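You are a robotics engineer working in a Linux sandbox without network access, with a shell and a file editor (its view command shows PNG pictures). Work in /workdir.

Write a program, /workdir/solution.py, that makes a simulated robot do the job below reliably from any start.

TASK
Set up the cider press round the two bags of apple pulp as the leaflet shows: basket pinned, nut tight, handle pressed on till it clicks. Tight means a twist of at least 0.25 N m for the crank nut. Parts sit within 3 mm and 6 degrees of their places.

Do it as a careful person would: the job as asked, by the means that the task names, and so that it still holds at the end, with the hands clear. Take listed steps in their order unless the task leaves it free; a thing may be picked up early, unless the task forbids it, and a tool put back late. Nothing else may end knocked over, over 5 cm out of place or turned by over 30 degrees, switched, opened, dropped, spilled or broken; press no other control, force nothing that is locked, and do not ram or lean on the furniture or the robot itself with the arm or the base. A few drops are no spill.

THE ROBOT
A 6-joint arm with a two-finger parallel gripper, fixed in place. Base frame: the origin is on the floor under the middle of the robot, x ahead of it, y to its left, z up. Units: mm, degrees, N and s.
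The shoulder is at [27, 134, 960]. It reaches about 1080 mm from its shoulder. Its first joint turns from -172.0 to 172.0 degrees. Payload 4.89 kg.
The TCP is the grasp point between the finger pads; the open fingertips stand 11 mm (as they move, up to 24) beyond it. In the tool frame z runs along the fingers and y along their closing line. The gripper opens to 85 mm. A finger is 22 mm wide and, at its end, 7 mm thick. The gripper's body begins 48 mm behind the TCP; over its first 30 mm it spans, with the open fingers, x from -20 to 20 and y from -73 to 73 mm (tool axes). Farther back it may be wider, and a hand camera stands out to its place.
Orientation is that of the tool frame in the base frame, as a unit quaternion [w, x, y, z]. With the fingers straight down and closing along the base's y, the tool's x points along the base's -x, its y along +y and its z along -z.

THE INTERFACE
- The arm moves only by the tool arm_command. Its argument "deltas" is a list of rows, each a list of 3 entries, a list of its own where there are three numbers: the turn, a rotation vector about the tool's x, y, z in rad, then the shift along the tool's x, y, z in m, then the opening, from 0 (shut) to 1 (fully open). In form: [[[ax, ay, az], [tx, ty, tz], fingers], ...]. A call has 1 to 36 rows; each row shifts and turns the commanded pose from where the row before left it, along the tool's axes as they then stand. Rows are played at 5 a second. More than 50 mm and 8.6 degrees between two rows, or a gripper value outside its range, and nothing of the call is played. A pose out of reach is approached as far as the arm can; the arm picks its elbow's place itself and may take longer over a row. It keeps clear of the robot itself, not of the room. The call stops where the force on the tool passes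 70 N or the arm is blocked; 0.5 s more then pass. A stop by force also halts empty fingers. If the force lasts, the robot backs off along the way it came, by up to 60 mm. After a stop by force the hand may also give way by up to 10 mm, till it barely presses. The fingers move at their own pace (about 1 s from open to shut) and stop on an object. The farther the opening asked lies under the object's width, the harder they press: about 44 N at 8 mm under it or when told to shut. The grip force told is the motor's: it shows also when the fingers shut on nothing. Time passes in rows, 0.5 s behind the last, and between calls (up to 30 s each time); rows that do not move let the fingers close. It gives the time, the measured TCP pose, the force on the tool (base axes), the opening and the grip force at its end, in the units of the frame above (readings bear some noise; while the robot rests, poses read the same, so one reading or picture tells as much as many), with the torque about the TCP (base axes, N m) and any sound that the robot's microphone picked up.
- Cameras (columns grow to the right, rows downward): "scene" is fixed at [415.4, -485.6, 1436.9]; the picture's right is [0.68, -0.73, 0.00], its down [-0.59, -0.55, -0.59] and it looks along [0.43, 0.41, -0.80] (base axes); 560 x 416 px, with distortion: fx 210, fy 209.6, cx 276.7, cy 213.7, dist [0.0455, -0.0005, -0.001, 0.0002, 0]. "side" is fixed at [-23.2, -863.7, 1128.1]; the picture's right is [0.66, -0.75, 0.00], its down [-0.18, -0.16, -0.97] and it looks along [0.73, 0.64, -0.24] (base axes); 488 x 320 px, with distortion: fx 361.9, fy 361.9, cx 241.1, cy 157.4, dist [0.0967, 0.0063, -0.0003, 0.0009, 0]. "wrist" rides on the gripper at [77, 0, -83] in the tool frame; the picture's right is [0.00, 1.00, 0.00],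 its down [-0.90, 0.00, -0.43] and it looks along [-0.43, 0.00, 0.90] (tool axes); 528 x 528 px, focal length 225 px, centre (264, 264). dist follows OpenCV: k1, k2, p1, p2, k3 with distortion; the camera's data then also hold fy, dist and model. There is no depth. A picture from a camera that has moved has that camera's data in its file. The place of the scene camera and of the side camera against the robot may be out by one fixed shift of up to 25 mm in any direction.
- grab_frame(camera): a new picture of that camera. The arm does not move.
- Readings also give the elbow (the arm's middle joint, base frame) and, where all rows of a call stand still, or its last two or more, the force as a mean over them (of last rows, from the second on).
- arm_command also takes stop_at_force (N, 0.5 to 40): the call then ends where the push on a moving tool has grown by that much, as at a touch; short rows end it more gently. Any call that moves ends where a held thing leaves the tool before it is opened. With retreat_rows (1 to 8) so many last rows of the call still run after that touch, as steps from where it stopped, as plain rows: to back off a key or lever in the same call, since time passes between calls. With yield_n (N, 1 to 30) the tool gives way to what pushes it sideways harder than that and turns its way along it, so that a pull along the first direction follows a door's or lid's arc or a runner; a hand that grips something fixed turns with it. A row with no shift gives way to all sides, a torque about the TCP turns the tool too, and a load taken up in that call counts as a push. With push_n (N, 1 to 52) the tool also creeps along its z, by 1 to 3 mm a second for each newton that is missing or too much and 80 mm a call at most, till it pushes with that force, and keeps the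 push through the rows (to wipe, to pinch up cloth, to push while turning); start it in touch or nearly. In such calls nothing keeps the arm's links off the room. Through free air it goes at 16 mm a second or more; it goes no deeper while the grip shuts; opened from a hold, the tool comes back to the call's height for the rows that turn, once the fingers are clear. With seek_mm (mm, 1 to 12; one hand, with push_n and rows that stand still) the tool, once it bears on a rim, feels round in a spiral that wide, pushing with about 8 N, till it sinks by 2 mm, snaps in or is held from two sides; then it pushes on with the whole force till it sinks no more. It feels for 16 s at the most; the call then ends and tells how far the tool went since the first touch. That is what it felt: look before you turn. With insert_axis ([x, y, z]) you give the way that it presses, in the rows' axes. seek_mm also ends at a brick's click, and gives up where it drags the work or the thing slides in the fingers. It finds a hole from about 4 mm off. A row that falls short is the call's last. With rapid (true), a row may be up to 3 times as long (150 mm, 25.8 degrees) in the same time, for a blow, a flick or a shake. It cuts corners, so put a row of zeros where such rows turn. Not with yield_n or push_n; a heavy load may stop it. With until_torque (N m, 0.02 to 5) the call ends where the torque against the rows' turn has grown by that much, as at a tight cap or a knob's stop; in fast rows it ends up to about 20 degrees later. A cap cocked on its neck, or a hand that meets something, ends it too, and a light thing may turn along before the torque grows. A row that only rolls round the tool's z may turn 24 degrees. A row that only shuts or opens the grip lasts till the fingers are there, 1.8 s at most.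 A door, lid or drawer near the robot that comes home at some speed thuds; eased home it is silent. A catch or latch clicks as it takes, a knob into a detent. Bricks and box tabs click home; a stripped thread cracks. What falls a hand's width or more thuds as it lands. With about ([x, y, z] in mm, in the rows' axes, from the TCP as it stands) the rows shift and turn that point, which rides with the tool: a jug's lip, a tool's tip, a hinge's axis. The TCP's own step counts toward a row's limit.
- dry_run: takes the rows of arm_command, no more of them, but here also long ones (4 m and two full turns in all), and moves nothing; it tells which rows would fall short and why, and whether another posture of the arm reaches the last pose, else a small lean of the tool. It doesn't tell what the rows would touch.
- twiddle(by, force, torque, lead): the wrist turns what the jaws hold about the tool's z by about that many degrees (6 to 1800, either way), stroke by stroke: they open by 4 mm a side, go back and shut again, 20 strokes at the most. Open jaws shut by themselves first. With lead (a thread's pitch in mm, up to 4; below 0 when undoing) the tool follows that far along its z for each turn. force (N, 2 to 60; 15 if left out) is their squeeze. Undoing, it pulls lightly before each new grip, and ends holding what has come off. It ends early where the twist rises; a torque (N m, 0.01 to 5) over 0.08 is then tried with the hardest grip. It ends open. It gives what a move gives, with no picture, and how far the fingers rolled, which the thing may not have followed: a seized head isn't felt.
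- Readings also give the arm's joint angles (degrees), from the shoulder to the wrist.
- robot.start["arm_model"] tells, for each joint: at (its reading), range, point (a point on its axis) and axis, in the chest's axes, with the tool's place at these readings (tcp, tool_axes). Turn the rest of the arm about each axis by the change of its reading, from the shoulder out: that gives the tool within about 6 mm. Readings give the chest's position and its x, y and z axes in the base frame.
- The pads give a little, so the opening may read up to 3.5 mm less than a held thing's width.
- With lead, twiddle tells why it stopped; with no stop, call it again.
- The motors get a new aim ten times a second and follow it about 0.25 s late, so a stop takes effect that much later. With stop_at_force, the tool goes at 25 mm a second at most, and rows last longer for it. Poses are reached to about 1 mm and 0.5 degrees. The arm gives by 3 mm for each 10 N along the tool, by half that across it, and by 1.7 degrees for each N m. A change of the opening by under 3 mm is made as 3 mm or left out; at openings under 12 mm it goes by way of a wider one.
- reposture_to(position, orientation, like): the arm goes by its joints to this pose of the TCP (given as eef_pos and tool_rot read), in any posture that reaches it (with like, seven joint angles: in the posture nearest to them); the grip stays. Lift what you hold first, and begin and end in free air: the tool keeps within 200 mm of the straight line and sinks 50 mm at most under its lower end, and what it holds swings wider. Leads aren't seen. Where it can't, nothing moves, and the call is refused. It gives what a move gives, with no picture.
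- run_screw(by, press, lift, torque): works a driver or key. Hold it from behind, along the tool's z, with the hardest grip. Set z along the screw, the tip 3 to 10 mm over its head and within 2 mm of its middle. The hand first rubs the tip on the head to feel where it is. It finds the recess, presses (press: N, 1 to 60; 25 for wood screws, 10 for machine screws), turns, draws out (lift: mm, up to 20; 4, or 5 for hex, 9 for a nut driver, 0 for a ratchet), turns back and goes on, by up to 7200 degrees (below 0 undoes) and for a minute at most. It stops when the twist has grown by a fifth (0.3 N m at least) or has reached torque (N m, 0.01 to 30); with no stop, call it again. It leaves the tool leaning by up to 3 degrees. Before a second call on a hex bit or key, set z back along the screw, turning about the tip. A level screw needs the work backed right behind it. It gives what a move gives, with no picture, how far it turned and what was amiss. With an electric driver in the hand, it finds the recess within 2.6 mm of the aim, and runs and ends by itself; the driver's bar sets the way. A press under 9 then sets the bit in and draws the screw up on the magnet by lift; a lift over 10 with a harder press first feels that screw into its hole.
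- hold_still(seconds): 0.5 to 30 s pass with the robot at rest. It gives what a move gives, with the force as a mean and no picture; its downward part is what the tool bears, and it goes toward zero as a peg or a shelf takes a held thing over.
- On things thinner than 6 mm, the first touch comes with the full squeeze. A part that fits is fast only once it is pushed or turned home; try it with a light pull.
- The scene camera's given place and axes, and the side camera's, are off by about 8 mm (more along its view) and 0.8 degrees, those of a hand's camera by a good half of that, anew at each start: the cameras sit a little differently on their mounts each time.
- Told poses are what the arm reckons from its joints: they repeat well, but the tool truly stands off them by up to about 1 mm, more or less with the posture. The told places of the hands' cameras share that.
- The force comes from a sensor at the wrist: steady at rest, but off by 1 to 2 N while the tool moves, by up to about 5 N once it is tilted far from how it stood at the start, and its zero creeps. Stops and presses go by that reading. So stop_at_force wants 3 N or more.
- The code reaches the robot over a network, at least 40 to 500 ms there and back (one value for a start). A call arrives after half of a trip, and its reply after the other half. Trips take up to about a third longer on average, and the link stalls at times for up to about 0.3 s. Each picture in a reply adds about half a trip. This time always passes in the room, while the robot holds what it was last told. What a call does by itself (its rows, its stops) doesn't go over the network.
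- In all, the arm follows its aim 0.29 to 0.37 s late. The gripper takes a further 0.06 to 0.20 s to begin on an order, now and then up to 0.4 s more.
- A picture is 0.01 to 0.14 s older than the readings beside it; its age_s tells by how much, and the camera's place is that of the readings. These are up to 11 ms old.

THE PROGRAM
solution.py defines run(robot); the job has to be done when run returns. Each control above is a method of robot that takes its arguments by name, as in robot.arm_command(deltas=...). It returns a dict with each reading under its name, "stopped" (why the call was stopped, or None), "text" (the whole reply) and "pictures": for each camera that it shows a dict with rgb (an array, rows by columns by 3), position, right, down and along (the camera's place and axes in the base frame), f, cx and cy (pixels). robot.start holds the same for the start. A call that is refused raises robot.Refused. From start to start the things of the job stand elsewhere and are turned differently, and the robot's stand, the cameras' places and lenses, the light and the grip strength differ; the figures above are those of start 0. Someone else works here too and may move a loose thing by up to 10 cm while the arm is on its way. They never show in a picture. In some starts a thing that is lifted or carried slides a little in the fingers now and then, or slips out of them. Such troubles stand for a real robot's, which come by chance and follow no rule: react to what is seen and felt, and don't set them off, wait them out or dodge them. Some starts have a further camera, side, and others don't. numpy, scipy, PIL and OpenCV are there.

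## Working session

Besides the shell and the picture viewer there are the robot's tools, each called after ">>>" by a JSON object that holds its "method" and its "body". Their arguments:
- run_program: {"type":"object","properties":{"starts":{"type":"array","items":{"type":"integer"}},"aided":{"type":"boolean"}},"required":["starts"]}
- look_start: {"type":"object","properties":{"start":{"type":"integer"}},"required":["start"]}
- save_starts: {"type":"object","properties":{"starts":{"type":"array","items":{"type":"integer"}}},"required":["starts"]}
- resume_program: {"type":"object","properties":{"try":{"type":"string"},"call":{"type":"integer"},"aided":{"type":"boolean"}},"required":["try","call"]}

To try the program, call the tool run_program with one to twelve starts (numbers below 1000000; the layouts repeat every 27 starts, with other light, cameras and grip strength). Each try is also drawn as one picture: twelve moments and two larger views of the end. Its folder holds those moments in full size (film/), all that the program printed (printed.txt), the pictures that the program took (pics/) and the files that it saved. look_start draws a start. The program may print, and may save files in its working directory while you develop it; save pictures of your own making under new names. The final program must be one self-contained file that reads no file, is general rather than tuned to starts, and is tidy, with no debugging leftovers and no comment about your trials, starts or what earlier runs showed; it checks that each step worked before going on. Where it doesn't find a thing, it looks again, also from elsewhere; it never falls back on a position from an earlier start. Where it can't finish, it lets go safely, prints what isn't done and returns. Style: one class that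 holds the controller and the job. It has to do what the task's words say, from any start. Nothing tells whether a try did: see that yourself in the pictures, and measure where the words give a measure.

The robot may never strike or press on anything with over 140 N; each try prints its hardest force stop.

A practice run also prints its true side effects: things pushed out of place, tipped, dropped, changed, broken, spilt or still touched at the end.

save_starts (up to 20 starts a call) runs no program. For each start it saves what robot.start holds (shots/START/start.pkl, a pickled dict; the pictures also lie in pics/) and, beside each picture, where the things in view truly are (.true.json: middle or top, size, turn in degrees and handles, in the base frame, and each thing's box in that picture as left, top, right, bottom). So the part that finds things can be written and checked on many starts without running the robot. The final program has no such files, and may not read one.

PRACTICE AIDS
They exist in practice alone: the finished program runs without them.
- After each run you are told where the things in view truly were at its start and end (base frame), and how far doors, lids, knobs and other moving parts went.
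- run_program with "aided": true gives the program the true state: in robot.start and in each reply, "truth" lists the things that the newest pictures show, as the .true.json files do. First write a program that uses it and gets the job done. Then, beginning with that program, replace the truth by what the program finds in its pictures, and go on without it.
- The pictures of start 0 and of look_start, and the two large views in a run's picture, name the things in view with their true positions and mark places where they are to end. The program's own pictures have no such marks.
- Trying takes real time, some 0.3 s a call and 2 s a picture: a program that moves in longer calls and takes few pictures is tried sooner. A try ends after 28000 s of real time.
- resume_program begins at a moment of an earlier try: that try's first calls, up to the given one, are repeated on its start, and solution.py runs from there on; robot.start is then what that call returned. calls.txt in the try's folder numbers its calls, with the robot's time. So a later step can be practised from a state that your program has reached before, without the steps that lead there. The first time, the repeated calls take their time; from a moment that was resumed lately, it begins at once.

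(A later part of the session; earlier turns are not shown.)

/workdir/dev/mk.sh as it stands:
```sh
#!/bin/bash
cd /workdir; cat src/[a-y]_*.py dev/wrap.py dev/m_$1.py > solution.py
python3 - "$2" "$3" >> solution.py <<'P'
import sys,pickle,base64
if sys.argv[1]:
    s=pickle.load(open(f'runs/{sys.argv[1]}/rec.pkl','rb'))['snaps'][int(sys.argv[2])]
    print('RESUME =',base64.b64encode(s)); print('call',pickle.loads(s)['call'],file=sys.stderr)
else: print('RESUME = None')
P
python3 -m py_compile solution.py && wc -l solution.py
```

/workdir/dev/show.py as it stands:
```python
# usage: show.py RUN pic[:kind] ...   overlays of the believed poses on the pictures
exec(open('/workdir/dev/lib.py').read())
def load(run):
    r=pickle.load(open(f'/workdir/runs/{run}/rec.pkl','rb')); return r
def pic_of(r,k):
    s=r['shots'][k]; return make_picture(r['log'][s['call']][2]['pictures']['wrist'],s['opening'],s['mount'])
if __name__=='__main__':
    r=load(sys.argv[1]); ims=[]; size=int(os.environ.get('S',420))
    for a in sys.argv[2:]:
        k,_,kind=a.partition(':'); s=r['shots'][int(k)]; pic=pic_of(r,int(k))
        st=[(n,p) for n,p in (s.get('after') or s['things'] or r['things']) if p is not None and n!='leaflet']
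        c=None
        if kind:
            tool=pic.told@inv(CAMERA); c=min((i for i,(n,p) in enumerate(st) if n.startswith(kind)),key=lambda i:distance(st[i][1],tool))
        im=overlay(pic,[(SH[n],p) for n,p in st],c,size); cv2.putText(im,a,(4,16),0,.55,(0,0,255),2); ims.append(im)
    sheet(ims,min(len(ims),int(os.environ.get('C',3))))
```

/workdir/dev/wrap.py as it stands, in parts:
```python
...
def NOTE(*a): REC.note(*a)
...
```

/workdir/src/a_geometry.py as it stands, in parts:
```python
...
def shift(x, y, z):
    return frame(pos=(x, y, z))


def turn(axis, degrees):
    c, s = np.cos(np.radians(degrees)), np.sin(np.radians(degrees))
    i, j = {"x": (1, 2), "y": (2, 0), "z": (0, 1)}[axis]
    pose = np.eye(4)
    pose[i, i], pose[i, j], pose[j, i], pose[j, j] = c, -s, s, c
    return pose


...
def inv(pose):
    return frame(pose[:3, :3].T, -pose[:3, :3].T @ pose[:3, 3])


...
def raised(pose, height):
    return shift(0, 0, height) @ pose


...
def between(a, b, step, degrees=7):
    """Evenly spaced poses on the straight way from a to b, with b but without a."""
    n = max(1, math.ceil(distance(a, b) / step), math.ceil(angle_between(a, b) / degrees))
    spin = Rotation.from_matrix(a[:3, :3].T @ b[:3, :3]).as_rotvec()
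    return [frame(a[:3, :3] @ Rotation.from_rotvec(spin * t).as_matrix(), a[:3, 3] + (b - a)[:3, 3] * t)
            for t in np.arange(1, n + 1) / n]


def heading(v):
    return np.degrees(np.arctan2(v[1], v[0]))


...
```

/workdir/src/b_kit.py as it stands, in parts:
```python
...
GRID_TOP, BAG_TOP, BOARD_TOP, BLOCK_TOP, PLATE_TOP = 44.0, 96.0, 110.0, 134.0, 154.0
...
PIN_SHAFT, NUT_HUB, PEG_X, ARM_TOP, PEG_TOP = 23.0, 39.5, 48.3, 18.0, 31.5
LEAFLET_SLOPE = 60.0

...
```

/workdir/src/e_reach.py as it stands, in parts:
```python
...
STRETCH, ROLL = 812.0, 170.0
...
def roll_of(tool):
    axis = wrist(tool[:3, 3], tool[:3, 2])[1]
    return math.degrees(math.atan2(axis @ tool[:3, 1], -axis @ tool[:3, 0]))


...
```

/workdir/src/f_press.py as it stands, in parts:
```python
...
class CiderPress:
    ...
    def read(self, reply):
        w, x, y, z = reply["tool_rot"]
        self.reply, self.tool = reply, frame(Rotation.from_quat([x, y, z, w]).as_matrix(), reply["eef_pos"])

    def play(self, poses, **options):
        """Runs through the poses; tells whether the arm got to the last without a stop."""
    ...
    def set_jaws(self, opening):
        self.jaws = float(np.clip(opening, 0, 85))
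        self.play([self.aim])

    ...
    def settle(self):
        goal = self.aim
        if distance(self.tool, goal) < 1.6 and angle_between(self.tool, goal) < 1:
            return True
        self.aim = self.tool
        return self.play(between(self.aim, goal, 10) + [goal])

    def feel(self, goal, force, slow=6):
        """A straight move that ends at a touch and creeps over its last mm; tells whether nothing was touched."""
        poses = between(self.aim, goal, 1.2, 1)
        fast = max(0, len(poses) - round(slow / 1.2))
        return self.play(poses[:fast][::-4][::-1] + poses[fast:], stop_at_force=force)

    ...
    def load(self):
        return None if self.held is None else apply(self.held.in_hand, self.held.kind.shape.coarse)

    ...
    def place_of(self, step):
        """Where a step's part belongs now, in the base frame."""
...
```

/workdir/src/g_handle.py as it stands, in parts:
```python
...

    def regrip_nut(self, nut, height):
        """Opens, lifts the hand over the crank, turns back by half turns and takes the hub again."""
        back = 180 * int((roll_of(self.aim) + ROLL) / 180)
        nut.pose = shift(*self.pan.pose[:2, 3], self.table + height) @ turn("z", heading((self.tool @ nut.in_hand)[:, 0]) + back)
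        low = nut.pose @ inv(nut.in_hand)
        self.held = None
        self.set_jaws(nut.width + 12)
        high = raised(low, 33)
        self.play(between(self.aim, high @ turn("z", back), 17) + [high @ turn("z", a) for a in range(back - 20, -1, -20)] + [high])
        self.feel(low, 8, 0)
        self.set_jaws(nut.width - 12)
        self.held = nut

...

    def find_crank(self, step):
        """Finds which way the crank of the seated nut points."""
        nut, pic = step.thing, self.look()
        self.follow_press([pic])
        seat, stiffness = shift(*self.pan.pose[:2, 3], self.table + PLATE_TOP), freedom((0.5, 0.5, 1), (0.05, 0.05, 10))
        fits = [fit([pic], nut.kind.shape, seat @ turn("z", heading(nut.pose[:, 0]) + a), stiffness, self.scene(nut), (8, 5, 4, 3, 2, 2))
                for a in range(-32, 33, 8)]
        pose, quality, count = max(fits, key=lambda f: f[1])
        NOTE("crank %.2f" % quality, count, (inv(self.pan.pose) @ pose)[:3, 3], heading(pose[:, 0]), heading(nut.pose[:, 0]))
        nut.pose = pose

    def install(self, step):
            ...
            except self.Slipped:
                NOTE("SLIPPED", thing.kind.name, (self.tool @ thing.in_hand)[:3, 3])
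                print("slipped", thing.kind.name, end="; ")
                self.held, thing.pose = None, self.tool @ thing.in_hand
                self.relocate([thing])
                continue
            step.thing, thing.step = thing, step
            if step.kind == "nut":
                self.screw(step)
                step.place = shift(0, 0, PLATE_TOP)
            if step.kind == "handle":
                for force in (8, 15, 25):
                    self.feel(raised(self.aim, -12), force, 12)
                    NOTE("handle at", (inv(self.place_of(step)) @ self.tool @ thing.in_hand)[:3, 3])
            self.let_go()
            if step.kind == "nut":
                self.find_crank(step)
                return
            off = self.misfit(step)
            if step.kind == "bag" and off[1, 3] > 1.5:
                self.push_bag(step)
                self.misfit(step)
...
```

```bash
cd /workdir && grep -E "stroke|in hand|put back" runs/014_start41/log.txt | cut -c1-110 | head -20;  n=$(grep -n "stroke" runs/014_start41/log.txt | tail -1 | cut -d: -f1); sed -n "$((n-3)),\$p" runs/014_start41/log.txt | cut -c1-170 | grep -v "pic "; S=450 python3 dev/show.py 014_start41 8:nut 12 13
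```

```text
  9 589.9 in hand 0.56 (0.56; 2) 228 [-0.1  0.2  0.6] [-0.  -0.3  0.1]
 11 595.9 in hand 0.45 (0.17; 17) 251 [ 1.5 -0.1  2.1] [0.7 0.5 3.8]
 26 625.2 in hand 0.52 (0.50; 2) 230 [-0.2  0.1  0.2] [-1.   0.7  0.2]
 28 630.7 in hand 0.51 (0.51; 2) 229 [-0.1  0.  -0.1] [ 0.1 -0.1  0.2]
 31 639.9 stroke 0 280.91544981433384 [ 0.2  0.6 -4.6] z 163.7
 36 652.6 stroke 1 179.65871417629273 [-0.5  0.7 -2. ] z 161.7
 41 665.3 stroke 2 180.3533853626882 [-0.9  1.1 -3.6] z 158.1
 46 678.3 stroke 3 179.77938725818268 [-1.5  0.8 -3.1] z 155.0
 52 701.5 stroke 4 180.12485280169923 [-0.6  0.9 -1.2] z 153.8
 58 724.2 stroke 5 179.78402296703044 [ 1.4  0.3 -2.8] z 151.2
 64 747.0 stroke 6 179.66861073094324 [-0.2  0.7  1.1] z 155.1
 70 769.9 stroke 7 180.2405481834931 [ 0.4  0.5 -0.5] z 154.6
 76 792.6 stroke 8 179.89864759801904 [ 0.4  0.4 -1. ] z 153.6
 82 815.3 stroke 9 180.1286076843511 [-0.2  0.5 -0.8] z 153.2
 88 837.6 stroke 10 179.89864759801904 [1.1 0.1 0.3] z 154.3
 93 853.6 stroke 11 179.89929871181815 [ 0.4 -2.9 -1. ] z 153.3
121 890.9 in hand 0.55 (0.55; 2) 50 [ 0.1  0.1 -0.6] [ 0.  -0.8  0.1]
123 896.2 in hand 0.67 (0.63; 2) 39 [ 0.2 -0.  -0.4] [0.  0.3 0. ]
 91 845.5     arm 7 {'stop_at_force': 8} 766.0 -241.4 911.8 F -0.5 0.5 -0.7 T 0.03 o 51.2 0.2 q7 -19.7 
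 92 846.9     arm 1  766.9 -236.6 912.7 F 0.0 12.4 2.7 T 0.01 o 38.4 26.1 q7 -19.6 
 93 853.6     arm 36 {'push_n': 5, 'until_torque': 0.15} 762.9 -239.4 912.1 F 0.0 0.4 -0.4 T -0.09 o 38.4 25.5 q7 68.9 row 23: the torque grew by the amo
 93 853.6 stroke 11 179.89929871181815 [ 0.4 -2.9 -1. ] z 153.3
 94 854.7     arm 1  762.9 -239.4 912.1 F -0.7 0.3 -0.7 T 0.14 o 38.4 26.0 q7 70.2 
 95 855.7     arm 1  762.8 -239.4 912.1 F -1.2 -0.2 0.9 T 0.1 o 38.4 25.8 q7 72.2 
 96 856.7     arm 1  762.7 -239.3 912.1 F -2.7 2.2 0.2 T 0.18 o 38.4 25.5 q7 74.1 
 97 858.0     arm 1  762.6 -239.4 912.1 F -3.7 3.1 0.1 T 0.21 o 38.8 26.2 q7 76.1 
 98 859.0     arm 1  762.5 -239.3 912.1 F -2.9 2.9 1.4 T 0.16 o 38.8 25.6 q7 77.9 
 99 860.1     arm 1  762.4 -239.2 912.1 F -4.2 2.7 0.3 T 0.23 o 38.8 25.9 q7 80.2 
100 861.1     arm 1  762.5 -239.2 912.1 F -5.3 0.9 0.3 T 0.28 o 38.8 25.9 q7 82.1 
101 862.2     arm 1  762.4 -239.1 912.1 F -4.6 1.3 -0.3 T 0.34 o 38.8 26.1 q7 84.3 
102 863.2     arm 1  762.3 -239.0 912.0 F -5.1 1.0 -0.7 T 0.35 o 38.8 25.6 q7 85.8 
103 864.2     arm 1  762.2 -239.0 912.0 F -5.5 0.7 2.0 T 0.37 o 38.8 25.9 q7 87.6 
104 865.2     arm 1  762.1 -238.9 912.0 F -4.0 -0.5 -0.2 T 0.43 o 38.8 26.0 q7 89.8 
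105 866.3     arm 1  762.1 -238.8 912.0 F -5.9 1.3 0.7 T 0.51 o 38.8 25.4 q7 91.7 
106 867.3     arm 1  762.0 -238.7 912.0 F -7.4 3.0 0.3 T 0.57 o 38.8 25.9 q7 93.6 
107 868.3     arm 1  762.2 -238.7 911.8 F -5.1 4.0 0.2 T 0.57 o 38.8 25.0 q7 95.5 
108 869.9     arm 1  762.1 -238.7 911.8 F 0.1 -0.2 -0.7 T 0.01 o 45.6 0.2 q7 95.5 
109 871.8     arm 5  763.7 -240.0 931.5 F -0.2 0.3 -0.9 T 0.0 o 45.6 0.0 q7 96.5 
110 873.2     arm 3  763.3 -239.9 956.7 F -0.1 0.3 -1.0 T 0.01 o 45.6 0.1 q7 96.5 
111 875.3     arm 1  763.2 -240.0 956.7 F -0.5 0.3 -0.6 T 0.01 o 85.2 0.0 q7 96.4 
112 875.3 pan 0.35 406 [ 0.3 -0.6 -0. ] 0.13
112 875.3 crank 0.36 304 [ -0.   -0.6 153.8] 40.57853613350349 55.42090018369518
112 875.3 ===== crank handle cost 2.1 lean 35 [-16.   -0.   37.9] False
113 881.7     arm 24  785.8 -65.8 817.0 F 0.6 0.7 -0.7 T 0.0 o 85.2 0.1 q7 -17.1 
114 881.7 confirm handle 0.89 0.68 87 0.6
115 883.9     arm 1  785.8 -65.7 817.2 F 0.8 0.6 -0.6 T -0.01 o 36.7 0.1 q7 -17.1 
116 885.3     arm 3  786.4 -64.9 792.0 F 0.8 1.2 -0.4 T -0.04 o 36.7 0.0 q7 -17.0 
117 887.7     arm 8 {'stop_at_force': 6} 786.5 -65.1 761.8 F 0.9 0.7 -0.5 T 0.0 o 36.7 0.2 q7 -17.0 
118 887.7 at grasp 0.57 71 [0.6 0.2 0. ] 0.0 tool off [ 1.5  0.9 -0.5]
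119 889.4     arm 1  786.5 -65.0 761.9 F 0.9 1.0 -0.3 T -0.02 o 22.8 22.1 q7 -17.0 
119 889.4 width 22.4 22.8
120 890.9     arm 3  786.3 -64.9 777.0 F 0.7 1.0 -0.5 T -0.05 o 22.8 22.6 q7 -17.0 
121 890.9 in hand 0.55 (0.55; 2) 50 [ 0.1  0.1 -0.6] [ 0.  -0.8  0.1]
121 890.9 landing [0. 0. 0.]
122 896.2     arm 21  798.6 -219.8 971.4 F 3.8 0.1 -2.0 T 0.44 o 22.8 22.3 q7 42.4 
123 896.2 in hand 0.67 (0.63; 2) 39 [ 0.2 -0.  -0.4] [0.  0.3 0. ]
123 896.2 pan 0.79 27 [-0.  0. -0.] -0.00
124 897.7     arm 2  798.6 -219.7 971.2 F 3.0 -0.3 -2.4 T 0.35 o 22.8 22.3 q7 42.4 
125 900.2     arm 9 {'stop_at_force': 5} 800.0 -219.9 946.4 F 3.6 0.1 -1.5 T 0.36 o 22.8 23.0 q7 42.4 row 9: the force on the tool chang
125 900.2 lowered [0 0] [1.1 0.2 2.7]
126 901.8     arm 10 {'stop_at_force': 8} 799.8 -220.1 946.4 F 3.6 0.0 -1.5 T 0.35 o 22.8 22.6 q7 42.3 row 5: the force on the tool chang
126 901.8 handle at [ 1.1 -0.5  2.8]
127 904.3     arm 10 {'stop_at_force': 15} 801.1 -219.3 943.5 F 5.7 1.4 -0.9 T 0.34 o 22.8 22.5 q7 42.7 row 9: the force on the tool chang
127 904.3 handle at [ 2.6 -0.9 -0.1]
128 907.1     arm 10 {'stop_at_force': 25} 799.6 -218.8 933.3 F 3.6 3.7 4.6 T 0.38 o 22.8 21.2 q7 42.7 
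128 907.1 handle at [  1.5   0.8 -10.3]
129 908.8     arm 1  799.6 -218.8 933.3 F 3.8 -0.6 -1.7 T 0.44 o 28.4 0.1 q7 42.8 
130 910.6     arm 5  799.3 -220.0 951.7 F 3.5 -0.1 -2.7 T 0.4 o 28.4 0.1 q7 42.7 
131 911.8     arm 2  801.2 -219.0 951.3 F 2.8 -0.4 -1.8 T 0.32 o 28.4 0.0 q7 42.5 
132 913.3     arm 3  801.2 -219.1 976.4 F 3.7 -0.6 -2.8 T 0.42 o 28.4 0.1 q7 42.5 
133 915.1     arm 1  801.2 -219.1 976.3 F 3.6 -0.5 -2.7 T 0.4 o 85.2 0.1 q7 42.5 
134 915.1 pan 0.63 233 [ 0.3 -0.6  0. ] -0.52
134 915.1 misfit crank handle 0.29 62 [  1.3   1.5 -10.3] [ 0.2 -0.3 45.2]
135 918.4     arm 10  801.2 -204.6 993.4 F 0.1 0.5 -0.3 T 0.02 o 0.0 18.7 q7 34.4 
136 924.6     arm 27 {'stop_at_force': 40} 801.5 -204.7 953.7 F -0.6 -0.2 -0.2 T 0.02 o 0.0 18.9 q7 34.5 
136 924.6 pressed 0.04541622953541066 [  0.4   0.7 -14.4]
137 926.2     arm 4  801.3 -204.8 1012.7 F -0.1 0.1 -0.6 T 0.01 o 0.0 19.2 q7 34.5 
138 928.2     arm 1  801.3 -204.8 1012.6 F 0.2 0.0 -0.9 T 0.0 o 85.2 0.1 q7 34.5 
139 928.2 pan 0.66 429 [0.5 0.5 0. ] 0.06
139 928.2 misfit crank handle 0.34 80 [  0.6   0.8 -10.3] [ 0.2 -0.2 45.2]
140 931.2     arm 9  638.4 -158.5 1098.8 F 0.4 0.6 -0.3 T 0.0 o 85.2 0.0 q7 -12.9 
```

View /workdir/tmp/s1.png

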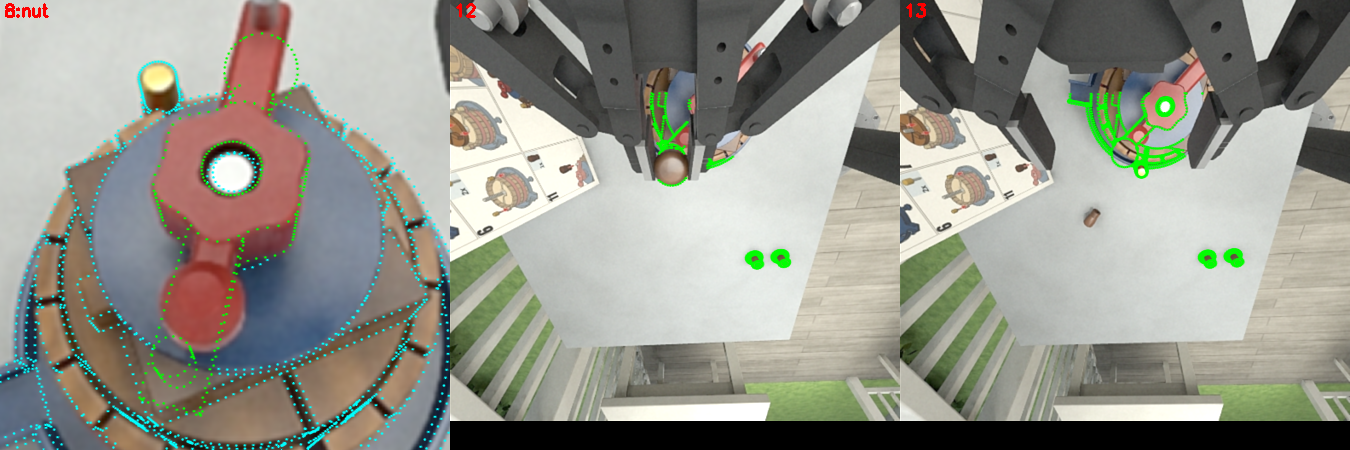

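```bash
cd /workdir
python3 - <<'E'
s=open('src/g_handle.py').read()
a=s.index('    def regrip_nut(self'); b=s.index('    def find_crank(self')
s=s[:a]+'''    def regrip_nut(self, nut):
        """Opens, lifts the hand over the crank, turns back by half turns and takes the hub again."""
        back = 180 * int((roll_of(self.aim) + ROLL) / 180)
        nut.in_hand = turn("z", back) @ nut.in_hand
        low, self.held = nut.pose @ inv(nut.in_hand), None
        self.set_jaws(nut.width + 12)
        high = raised(low, 33)
        self.play(between(self.aim, high @ turn("z", back), 17) + [high @ turn("z", a) for a in range(back - 20, -1, -20)] + [high])
        self.settle()
        self.feel(low, 8, 0)
        self.set_jaws(nut.width - 12)
        self.held = nut

    def screw(self, nut):
        """Runs the held nut down the spindle by half turns till it is tight."""
        zero, height = self.reply["wrist_torque"][2], None
        for _ in range(24):
            start, span = self.aim, ROLL - 25 - roll_of(self.aim)
            free = self.play([start @ turn("z", a) for a in np.linspace(0, span, math.ceil(span / 8.2) + 1)[1:]], push_n=5, until_torque=0.15)
            self.aim, now = self.tool, self.tool @ nut.in_hand
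            height = now[2, 3] - self.table if height is None else max(PLATE_TOP, height - PITCH * span / 360)
            NOTE("stroke", "%.0f" % span, "z %.1f %.1f" % (height, now[2, 3] - self.table))
            nut.pose = shift(*self.pan.pose[:2, 3], self.table + height) @ turn("z", heading(now[:, 0]))
            nut.in_hand = turn("z", 180 * round(heading(nut.in_hand[:, 0]) / 180)) @ turn("x", 180) @ shift(0, 0, -29)
            while not free and roll_of(self.aim) < ROLL:
                self.play([self.aim @ turn("z", 3)])
                if self.reply["wrist_torque"][2] - zero > TIGHT_TORQUE:
                    return
            self.regrip_nut(nut)

'''+s[b:]
s=s.replace("self.screw(step)","self.screw(thing)")
s=s.replace('''                for force in (8, 15, 25):
                    self.feel(raised(self.aim, -12), force, 12)
''','''                for force in (8, 15, 25):
                    self.feel(raised(self.place_of(step) @ inv(self.tool @ thing.in_hand), -force / 3) @ self.aim if 0 else raised(self.aim, self.place_of(step)[2, 3] - (self.tool @ thing.in_hand)[2, 3] - force / 2.5), force, 12)
''').replace("raised(self.place_of(step) @ inv(self.tool @ thing.in_hand), -force / 3) @ self.aim if 0 else ","")
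s=s.replace("for a in range(-32, 33, 8)]","for a in range(-32, 33, 8)]")
open('src/g_handle.py','w').write(s)
s=open('src/b_kit.py').read()
s=s.replace("LEAFLET_SLOPE = 60.0","LEAFLET_SLOPE, PITCH = 60.0, 2.0\nTIGHT_TORQUE = 0.42  # N m; well over the 0.25 asked for")
open('src/b_kit.py','w').write(s)
E
dev/mk.sh job 010_start41 12; grep -m3 -E "=====" runs/014_start41/log.txt
```

```text
1484 solution.py
  0   0.0 ===== crank nut cost 3.5 lean 20 [ 5.9 -0.  27.3] [ 554.  -171.9  733.8]
 17 605.5 ===== crank nut cost 0.4 lean 1 [-0.   0.  24.9] False
112 875.3 ===== crank handle cost 2.1 lean 35 [-16.   -0.   37.9] Falsecall 320
```

>>> {"method": "resume_program", "body": {"try": "010_start41", "call": 319, "aided": true}}

```text
start 41: the program ran to its end; ended at 894 s after 150 calls; force stops 0; side effects: none; picture: runs/015_start41/film.png
truly, at the start (base frame, mm): press pan middle [775.0, -239.0, 820.0], turned 76.0 degrees; drain grid middle [827.0, -501.0, 746.0], turned 80.0 degrees; apple pulp bag middle [656.0, -28.0, 761.0], turned -69.0 degrees; apple pulp bag middle [590.0, -671.0, 761.0], turned -10.0 degrees; black basket half middle [940.0, 76.0, 770.0], turned -104.0 degrees; red basket half middle [561.0, -227.0, 770.0], turned -75.0 degrees; basket pin middle [780.0, 10.0, 743.0], turned -67.0 degrees; basket pin middle [582.0, 216.0, 743.0], turned 165.0 degrees; pressing board middle [590.0, -472.0, 750.0], turned -84.0 degrees; pressing board middle [700.0, -535.0, 750.0], turned 107.0 degrees; press block middle [527.0, -481.0, 747.0], turned 3.0 degrees; press block middle [853.0, -647.0, 747.0], turned 92.0 degrees; thrust plate middle [662.0, 235.0, 745.0], turned -170.0 degrees; crank nut middle [724.0,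 -687.0, 750.0], turned 101.0 degrees; crank handle middle [805.0, -66.0, 746.0], turned 0.0 degrees
truly, at the end (base frame, mm): press pan middle [775.0, -239.0, 820.0], turned 76.0 degrees; black basket half middle [733.0, -228.0, 806.0], turned 76.0 degrees; red basket half middle [793.0, -243.0, 806.0], turned -104.0 degrees; basket pin middle [743.0, -315.0, 823.0], turned 164.0 degrees; basket pin middle [783.0, -156.0, 823.0], turned 1.0 degrees; pressing board middle [791.0, -244.0, 846.0], turned -104.0 degrees; pressing board middle [734.0, -229.0, 846.0], turned 76.0 degrees; press block middle [756.0, -263.0, 857.0], turned 76.0 degrees; press block middle [767.0, -208.0, 857.0], turned 76.0 degrees; thrust plate middle [763.0, -237.0, 879.0], turned 144.0 degrees; crank nut middle [759.0, -241.0, 904.0], turned -126.0 degrees; crank handle middle [735.0, -274.0, 927.0], turned -96.0 degrees
slipped nut; slipped nut; all done
real 474 cpu 22 calls 151 pics 21
```

```bash
cd /workdir; grep -nE "=====|stroke|in hand|put back|SLIPPED|relocate|lowered|not found|left the" runs/015_start41/log.txt | cut -d: -f2- | cut -c1-150;  n=$(grep -n "stroke" runs/015_start41/log.txt | tail -1 | cut -d: -f1); sed -n "$((n-1)),\$p" runs/015_start41/log.txt | cut -c1-170 | grep -v "pic " | grep -vE "arm [0-9]+  .* o (85|45|36)"
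```

```text
  0   0.0 ===== crank nut cost 3.5 lean 20 [ 5.9 -0.  27.3] [ 554.  -171.9  733.8]
 10 588.9 in hand 0.56 (0.56; 2) 225 [-0.4  0.   0.5] [ 0.  -0.2  0.2]
 11 591.3     arm 24  715.7 -539.0 775.5 F -1.0 0.5 0.5 T 0.05 o 30.8 0.2 q7 18.0 row 7: the held thing left the too
 11 591.3 SLIPPED nut [ 717.8 -543.8  747.8]
 11 591.3 relocate ['nut']
 15 597.0 ===== crank nut cost 1.4 lean 0 [ 0.  -0.  24.9] False
 23 610.5 SLIPPED nut [ 723.2 -621.5  751.5]
 23 610.5 relocate ['nut']
 27 616.2 ===== crank nut cost 1.4 lean 0 [ 0.  -0.  24.9] False
 36 636.0 in hand 0.53 (0.52; 2) 227 [0.1 0.  0. ] [0.  1.1 0.1]
 38 642.1 in hand 0.56 (0.56; 2) 226 [-0. -0.  0.] [-0.2  0.2  0.2]
 40 645.8 lowered [0 0] [ 0.1 -0.4 -0.2]
 41 653.2 stroke 266 z 163.4 163.4
 47 668.4 stroke 179 z 162.4 162.7
 53 683.9 stroke 180 z 161.4 161.4
 59 699.7 stroke 180 z 160.4 160.1
 65 714.8 stroke 180 z 159.4 160.1
 71 730.2 stroke 180 z 158.4 158.3
 77 745.8 stroke 180 z 157.4 157.4
 83 761.2 stroke 180 z 156.4 156.6
 89 776.4 stroke 180 z 155.4 155.3
 95 791.6 stroke 180 z 154.4 154.0
101 806.7 stroke 180 z 154.0 153.4
107 820.7 stroke 180 z 154.0 152.9
121 836.7 ===== crank handle cost 2.1 lean 35 [-16.   -0.   37.9] False
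131 854.0 in hand 0.57 (0.57; 2) 48 [ 0.   0.1 -0.3] [ 0.1 -1.   0.1]
133 859.5 in hand 0.54 (0.54; 2) 49 [ 0.1 -0.  -0.5] [0.1 0.3 0.1]
135 863.9 lowered [0 0] [ 0.7 -0.2  2.1]
107 820.7     arm 22 {'push_n': 5, 'until_torque': 0.15} 762.5 -235.6 915.7 F 0.8 -0.8 -0.7 T -0.16 o 40.0 26.1 q7 87.1 row 16: the torque grew by the amo
107 820.7 stroke 180 z 154.0 152.9
108 821.7     arm 1  762.5 -235.6 915.6 F -0.5 0.3 0.0 T 0.17 o 40.0 25.9 q7 89.2 
109 822.8     arm 1  762.5 -235.7 915.6 F -0.6 -0.9 -0.9 T 0.23 o 39.6 26.1 q7 92.4 
110 823.8     arm 1  762.6 -235.6 915.6 F 0.4 0.0 0.0 T 0.19 o 39.6 25.6 q7 95.4 
111 824.8     arm 1  762.3 -236.0 915.7 F -2.4 -1.5 -0.4 T 0.03 o 39.3 25.9 q7 98.7 
112 825.9     arm 1  762.8 -235.3 915.7 F 0.1 -0.2 -0.6 T 0.05 o 38.8 26.1 q7 101.4 
113 826.9     arm 1  762.9 -235.4 915.7 F 0.4 -0.2 -0.6 T 0.25 o 38.8 26.0 q7 104.1 
114 827.9     arm 1  762.9 -235.4 915.7 F 0.0 -0.2 -0.1 T 0.3 o 38.4 26.1 q7 107.1 
115 828.9     arm 1  763.0 -235.3 915.7 F -0.6 -0.3 -0.6 T 0.41 o 38.8 26.1 q7 110.2 
116 829.9     arm 1  763.2 -235.4 916.0 F 0.0 0.0 -0.6 T 0.46 o 38.8 26.1 q7 112.6 
121 836.7 pan 0.58 421 [ 0.7 -0.1  0. ] -0.29
121 836.7 crank 0.64 289 [ -0.2  -0.2 154.4] -126.04530799580347 -142.01191780561174
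121 836.7 ===== crank handle cost 2.1 lean 35 [-16.   -0.   37.9] False
123 843.6 confirm handle 0.88 0.66 87 0.7
127 850.8     arm 8 {'stop_at_force': 6} 787.5 -65.6 762.9 F 0.9 0.7 0.1 T -0.01 o 36.7 0.0 q7 -16.9 
128 850.8 at grasp 0.52 83 [0.4 0.1 0. ] 0.0 tool off [-0.1  0.  -0.8]
129 852.5     arm 1  787.5 -65.5 762.9 F 0.8 0.7 0.3 T 0.01 o 22.8 20.9 q7 -16.9 
129 852.5 width 22.4 22.8
130 854.0     arm 3  787.5 -65.5 777.5 F 0.9 0.9 -1.4 T -0.04 o 22.8 21.4 q7 -16.9 
131 854.0 in hand 0.57 (0.57; 2) 48 [ 0.   0.1 -0.3] [ 0.1 -1.   0.1]
131 854.0 landing [0. 0. 0.]
132 859.5     arm 22  731.9 -291.3 970.5 F 3.1 -0.6 -2.5 T 0.37 o 22.8 21.3 q7 36.9 
133 859.5 in hand 0.54 (0.54; 2) 49 [ 0.1 -0.  -0.5] [0.1 0.3 0.1]
133 859.5 pan 0.62 195 [-1.   0.2  0. ] 0.00
134 861.1     arm 2  731.2 -291.7 970.8 F 3.6 0.2 -2.2 T 0.41 o 22.8 21.0 q7 36.8 
135 863.9     arm 9 {'stop_at_force': 5} 732.4 -292.3 945.7 F 3.3 -0.1 0.1 T 0.35 o 22.8 20.9 q7 36.8 row 9: the force on the tool chang
135 863.9 lowered [0 0] [ 0.7 -0.2  2.1]
136 865.7     arm 5 {'stop_at_force': 8} 732.4 -292.4 945.6 F 3.7 0.1 0.3 T 0.36 o 22.8 21.0 q7 36.8 row 5: the force on the tool chang
136 865.7 handle at [-0.4  0.7  2.1]
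137 867.9     arm 7 {'stop_at_force': 15} 732.8 -292.2 941.9 F 4.7 1.8 11.4 T 0.35 o 22.8 21.2 q7 36.5  heard: snap
137 867.9 handle at [-1.1  0.9 -1.5]
138 870.4     arm 8 {'stop_at_force': 25} 732.8 -292.5 934.4 F 4.7 0.1 15.5 T 0.28 o 22.8 25.4 q7 36.7 
138 870.4 handle at [-0.9  1.5 -9. ]
139 872.0     arm 1  732.8 -292.5 934.4 F 2.7 0.0 -2.2 T 0.32 o 28.4 0.1 q7 36.7 
140 873.8     arm 5  731.8 -292.0 948.0 F 3.0 -0.4 -2.3 T 0.35 o 28.4 0.1 q7 37.2 
141 875.3     arm 3  731.7 -291.8 973.0 F 3.7 -0.6 -2.4 T 0.43 o 28.4 0.1 q7 37.2 
142 877.1     arm 1  731.8 -291.9 972.9 F 3.8 -0.8 -2.5 T 0.45 o 84.8 0.1 q7 37.2 
143 877.1 pan 0.68 352 [-0.4  0.   0. ] -0.02
143 877.1 misfit crank handle 0.28 63 [-2.3  0.4 -9. ] [  -0.9    0.9 -150.2]
144 880.4     arm 10  733.6 -276.5 993.0 F -0.4 0.2 -0.1 T 0.01 o 0.0 18.9 q7 27.2 
145 886.6     arm 27 {'stop_at_force': 40} 733.3 -276.6 968.6 F -3.1 2.6 29.4 T 0.04 o 0.0 16.3 q7 27.1 
145 886.6 pressed 0.039497054121245975 [-0.2 -0.4 -0.1]
146 888.2     arm 4  732.8 -275.8 1012.5 F 0.2 0.4 -0.6 T 0.0 o 0.0 18.7 q7 27.2 
147 890.5     arm 1  732.8 -275.8 1012.5 F -0.1 0.4 -0.5 T 0.0 o 84.8 0.0 q7 27.2 
148 890.5 pan 0.62 422 [0.8 0.5 0. ] -0.12
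148 890.5 misfit crank handle 0.36 65 [-1.8  1.8 -9. ] [  -1.     0.9 -150.2]
149 893.5     arm 9  615.1 -226.6 1098.4 F 0.5 -0.5 -0.7 T 0.01 o 84.8 0.0 q7 -12.6 
```

View /workdir/runs/015_start41/film.png

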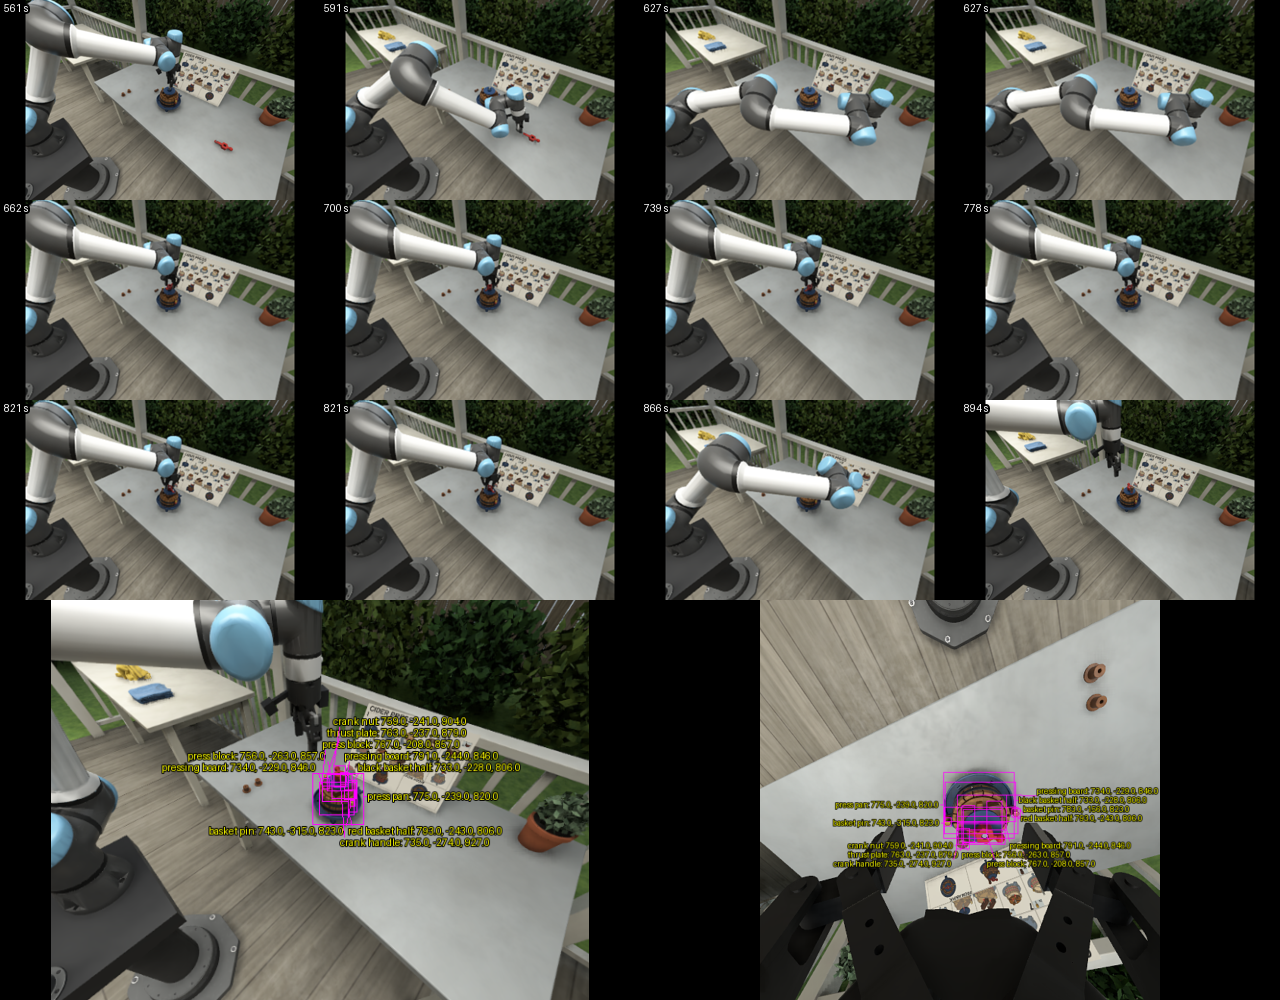

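```bash
cd /workdir && sed -n 1,52p runs/015_start41/log.txt | cut -c1-150 | grep -v "pic " | grep -vE "o 85"; python3 - <<'E'
import pickle
r=pickle.load(open('/workdir/runs/015_start41/rec.pkl','rb'))
for i in (11,14,17,23,26): print(i,[(t['name'],t['centre'],t['yaw'],t.get('tilt')) for t in (r['log'][i][2].get('truth') or []) if 'nut' in t['name']])
print([(t['name'],t['centre'],t['yaw'],t.get('tilt')) for t in r['log'][-1][2]['truth']], r['log'][-1][2]['truth'][-1])
E
```

```text
  0   0.0 ===== crank nut cost 3.5 lean 20 [ 5.9 -0.  27.3] [ 554.  -171.9  733.8]
  2 578.8 confirm nut 0.71 0.64 265 0.3
  3 580.8     arm 1  723.5 -687.8 817.2 F -1.7 0.8 0.8 T 0.1 o 54.1 0.1 q7 25.0 
  4 582.2     arm 3  723.4 -687.6 792.7 F -1.5 0.7 0.3 T 0.07 o 54.1 0.0 q7 25.1 
  5 583.4     arm 2  723.4 -688.8 790.5 F -2.0 0.4 0.5 T 0.11 o 54.1 0.1 q7 25.5 
  6 585.8     arm 8 {'stop_at_force': 6} 723.3 -688.4 761.0 F -0.9 0.4 0.9 T 0.05 o 54.1 0.0 q7 25.5 
  7 585.8 at grasp 0.65 258 [ 0.   0.7 -0. ] 0.0 tool off [-0.2  0.   0.1]
  8 587.5     arm 1  723.4 -688.4 761.2 F -1.3 0.4 1.2 T 0.06 o 40.0 22.8 q7 25.5 
  8 587.5 width 39.5 40.0
  9 588.9     arm 3  723.5 -688.4 775.9 F -1.3 0.5 -2.3 T 0.06 o 40.0 22.0 q7 25.5 
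 10 588.9 in hand 0.56 (0.56; 2) 225 [-0.4  0.   0.5] [ 0.  -0.2  0.2]
 10 588.9 landing [0. 0. 0.]
 11 591.3     arm 24  715.7 -539.0 775.5 F -1.0 0.5 0.5 T 0.05 o 30.8 0.2 q7 18.0 row 7: the held thing left the too
 11 591.3 SLIPPED nut [ 717.8 -543.8  747.8]
 11 591.3 relocate ['nut']
 15 597.0 ===== crank nut cost 1.4 lean 0 [ 0.  -0.  24.9] False
 17 601.6 confirm nut 0.74 0.64 282 0.4
 18 603.3     arm 1  722.7 -621.1 813.9 F -0.5 0.4 0.1 T 0.03 o 53.2 0.0 q7 26.8 
 19 604.7     arm 3  723.3 -621.8 789.3 F 0.4 0.0 0.0 T 0.03 o 53.2 0.0 q7 26.8 
 20 607.2     arm 8 {'stop_at_force': 6} 723.1 -621.4 759.1 F 0.1 -0.9 1.0 T 0.02 o 53.2 0.0 q7 26.8 
 21 607.2 at grasp 0.62 266 [-0.2  0.3 -0. ] 0.1 tool off [ 0.2 -0.5 -0.4]
 22 609.1     arm 1  723.1 -621.4 759.2 F -0.2 -0.7 0.8 T 0.02 o 40.0 23.4 q7 26.8 
 22 609.1 width 39.5 40.0
 23 610.5     arm 3  723.3 -621.6 776.9 F -1.6 1.0 3.9 T 0.04 o 30.4 0.2 q7 26.8 
 23 610.5 SLIPPED nut [ 723.2 -621.5  751.5]
 23 610.5 relocate ['nut']
 27 616.2 ===== crank nut cost 1.4 lean 0 [ 0.  -0.  24.9] False
 29 626.9 confirm nut 0.71 0.63 281 0.6
 30 629.0     arm 1  723.4 -622.7 814.0 F 0.1 -0.7 -0.8 T 0.01 o 53.2 0.0 q7 21.4 
 31 630.4     arm 3  723.3 -622.2 788.9 F -0.4 -0.7 -0.7 T 0.01 o 53.2 0.1 q7 20.9 
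 32 632.8     arm 8 {'stop_at_force': 6} 723.3 -622.0 758.6 F -0.2 -0.1 -0.2 T 0.02 o 53.2 0.0 q7 20.9 
 33 632.8 at grasp 0.62 265 [ 0.3  0.1 -0. ] 0.0 tool off [ 0.4  0.2 -0.3]
 34 634.5     arm 1  723.3 -622.0 758.8 F -0.7 0.3 -0.3 T 0.01 o 40.0 24.6 q7 20.9 
 34 634.5 width 39.5 40.0
11 [('crank nut', [722.0, -615.0, 750.0], 101.0, 0)]
14 [('crank nut', [722.0, -615.0, 750.0], 101.0, 0)]
17 [('crank nut', [722.0, -615.0, 750.0], 101.0, 0)]
23 [('crank nut', [722.0, -616.0, 750.0], 107.0, 0)]
26 [('crank nut', [722.0, -616.0, 750.0], 107.0, 0)]
[('press pan', [775.0, -239.0, 820.0], 76.0, 0), ('black basket half', [733.0, -228.0, 806.0], 76.0, 0), ('red basket half', [793.0, -243.0, 806.0], -104.0, 0), ('basket pin', [743.0, -315.0, 823.0], 164.0, 0), ('basket pin', [783.0, -156.0, 823.0], 1.0, 0), ('pressing board', [791.0, -244.0, 846.0], -104.0, 0), ('pressing board', [734.0, -229.0, 846.0], 76.0, 0), ('press block', [756.0, -263.0, 857.0], 76.0, 0), ('press block', [767.0, -208.0, 857.0], 76.0, 0), ('thrust plate', [763.0, -237.0, 879.0], 144.0, 0), ('crank nut', [759.0, -241.0, 904.0], -126.0, 0), ('crank handle', [735.0, -274.0, 927.0], -96.0, 0)] {'name': 'crank handle', 'centre': [735.0, -274.0, 927.0], 'size': [23.0, 23.0, 38.0], 'yaw': -96.0, 'tilt': 0, 'foot_top_z': [908.0, 946.0]}
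```

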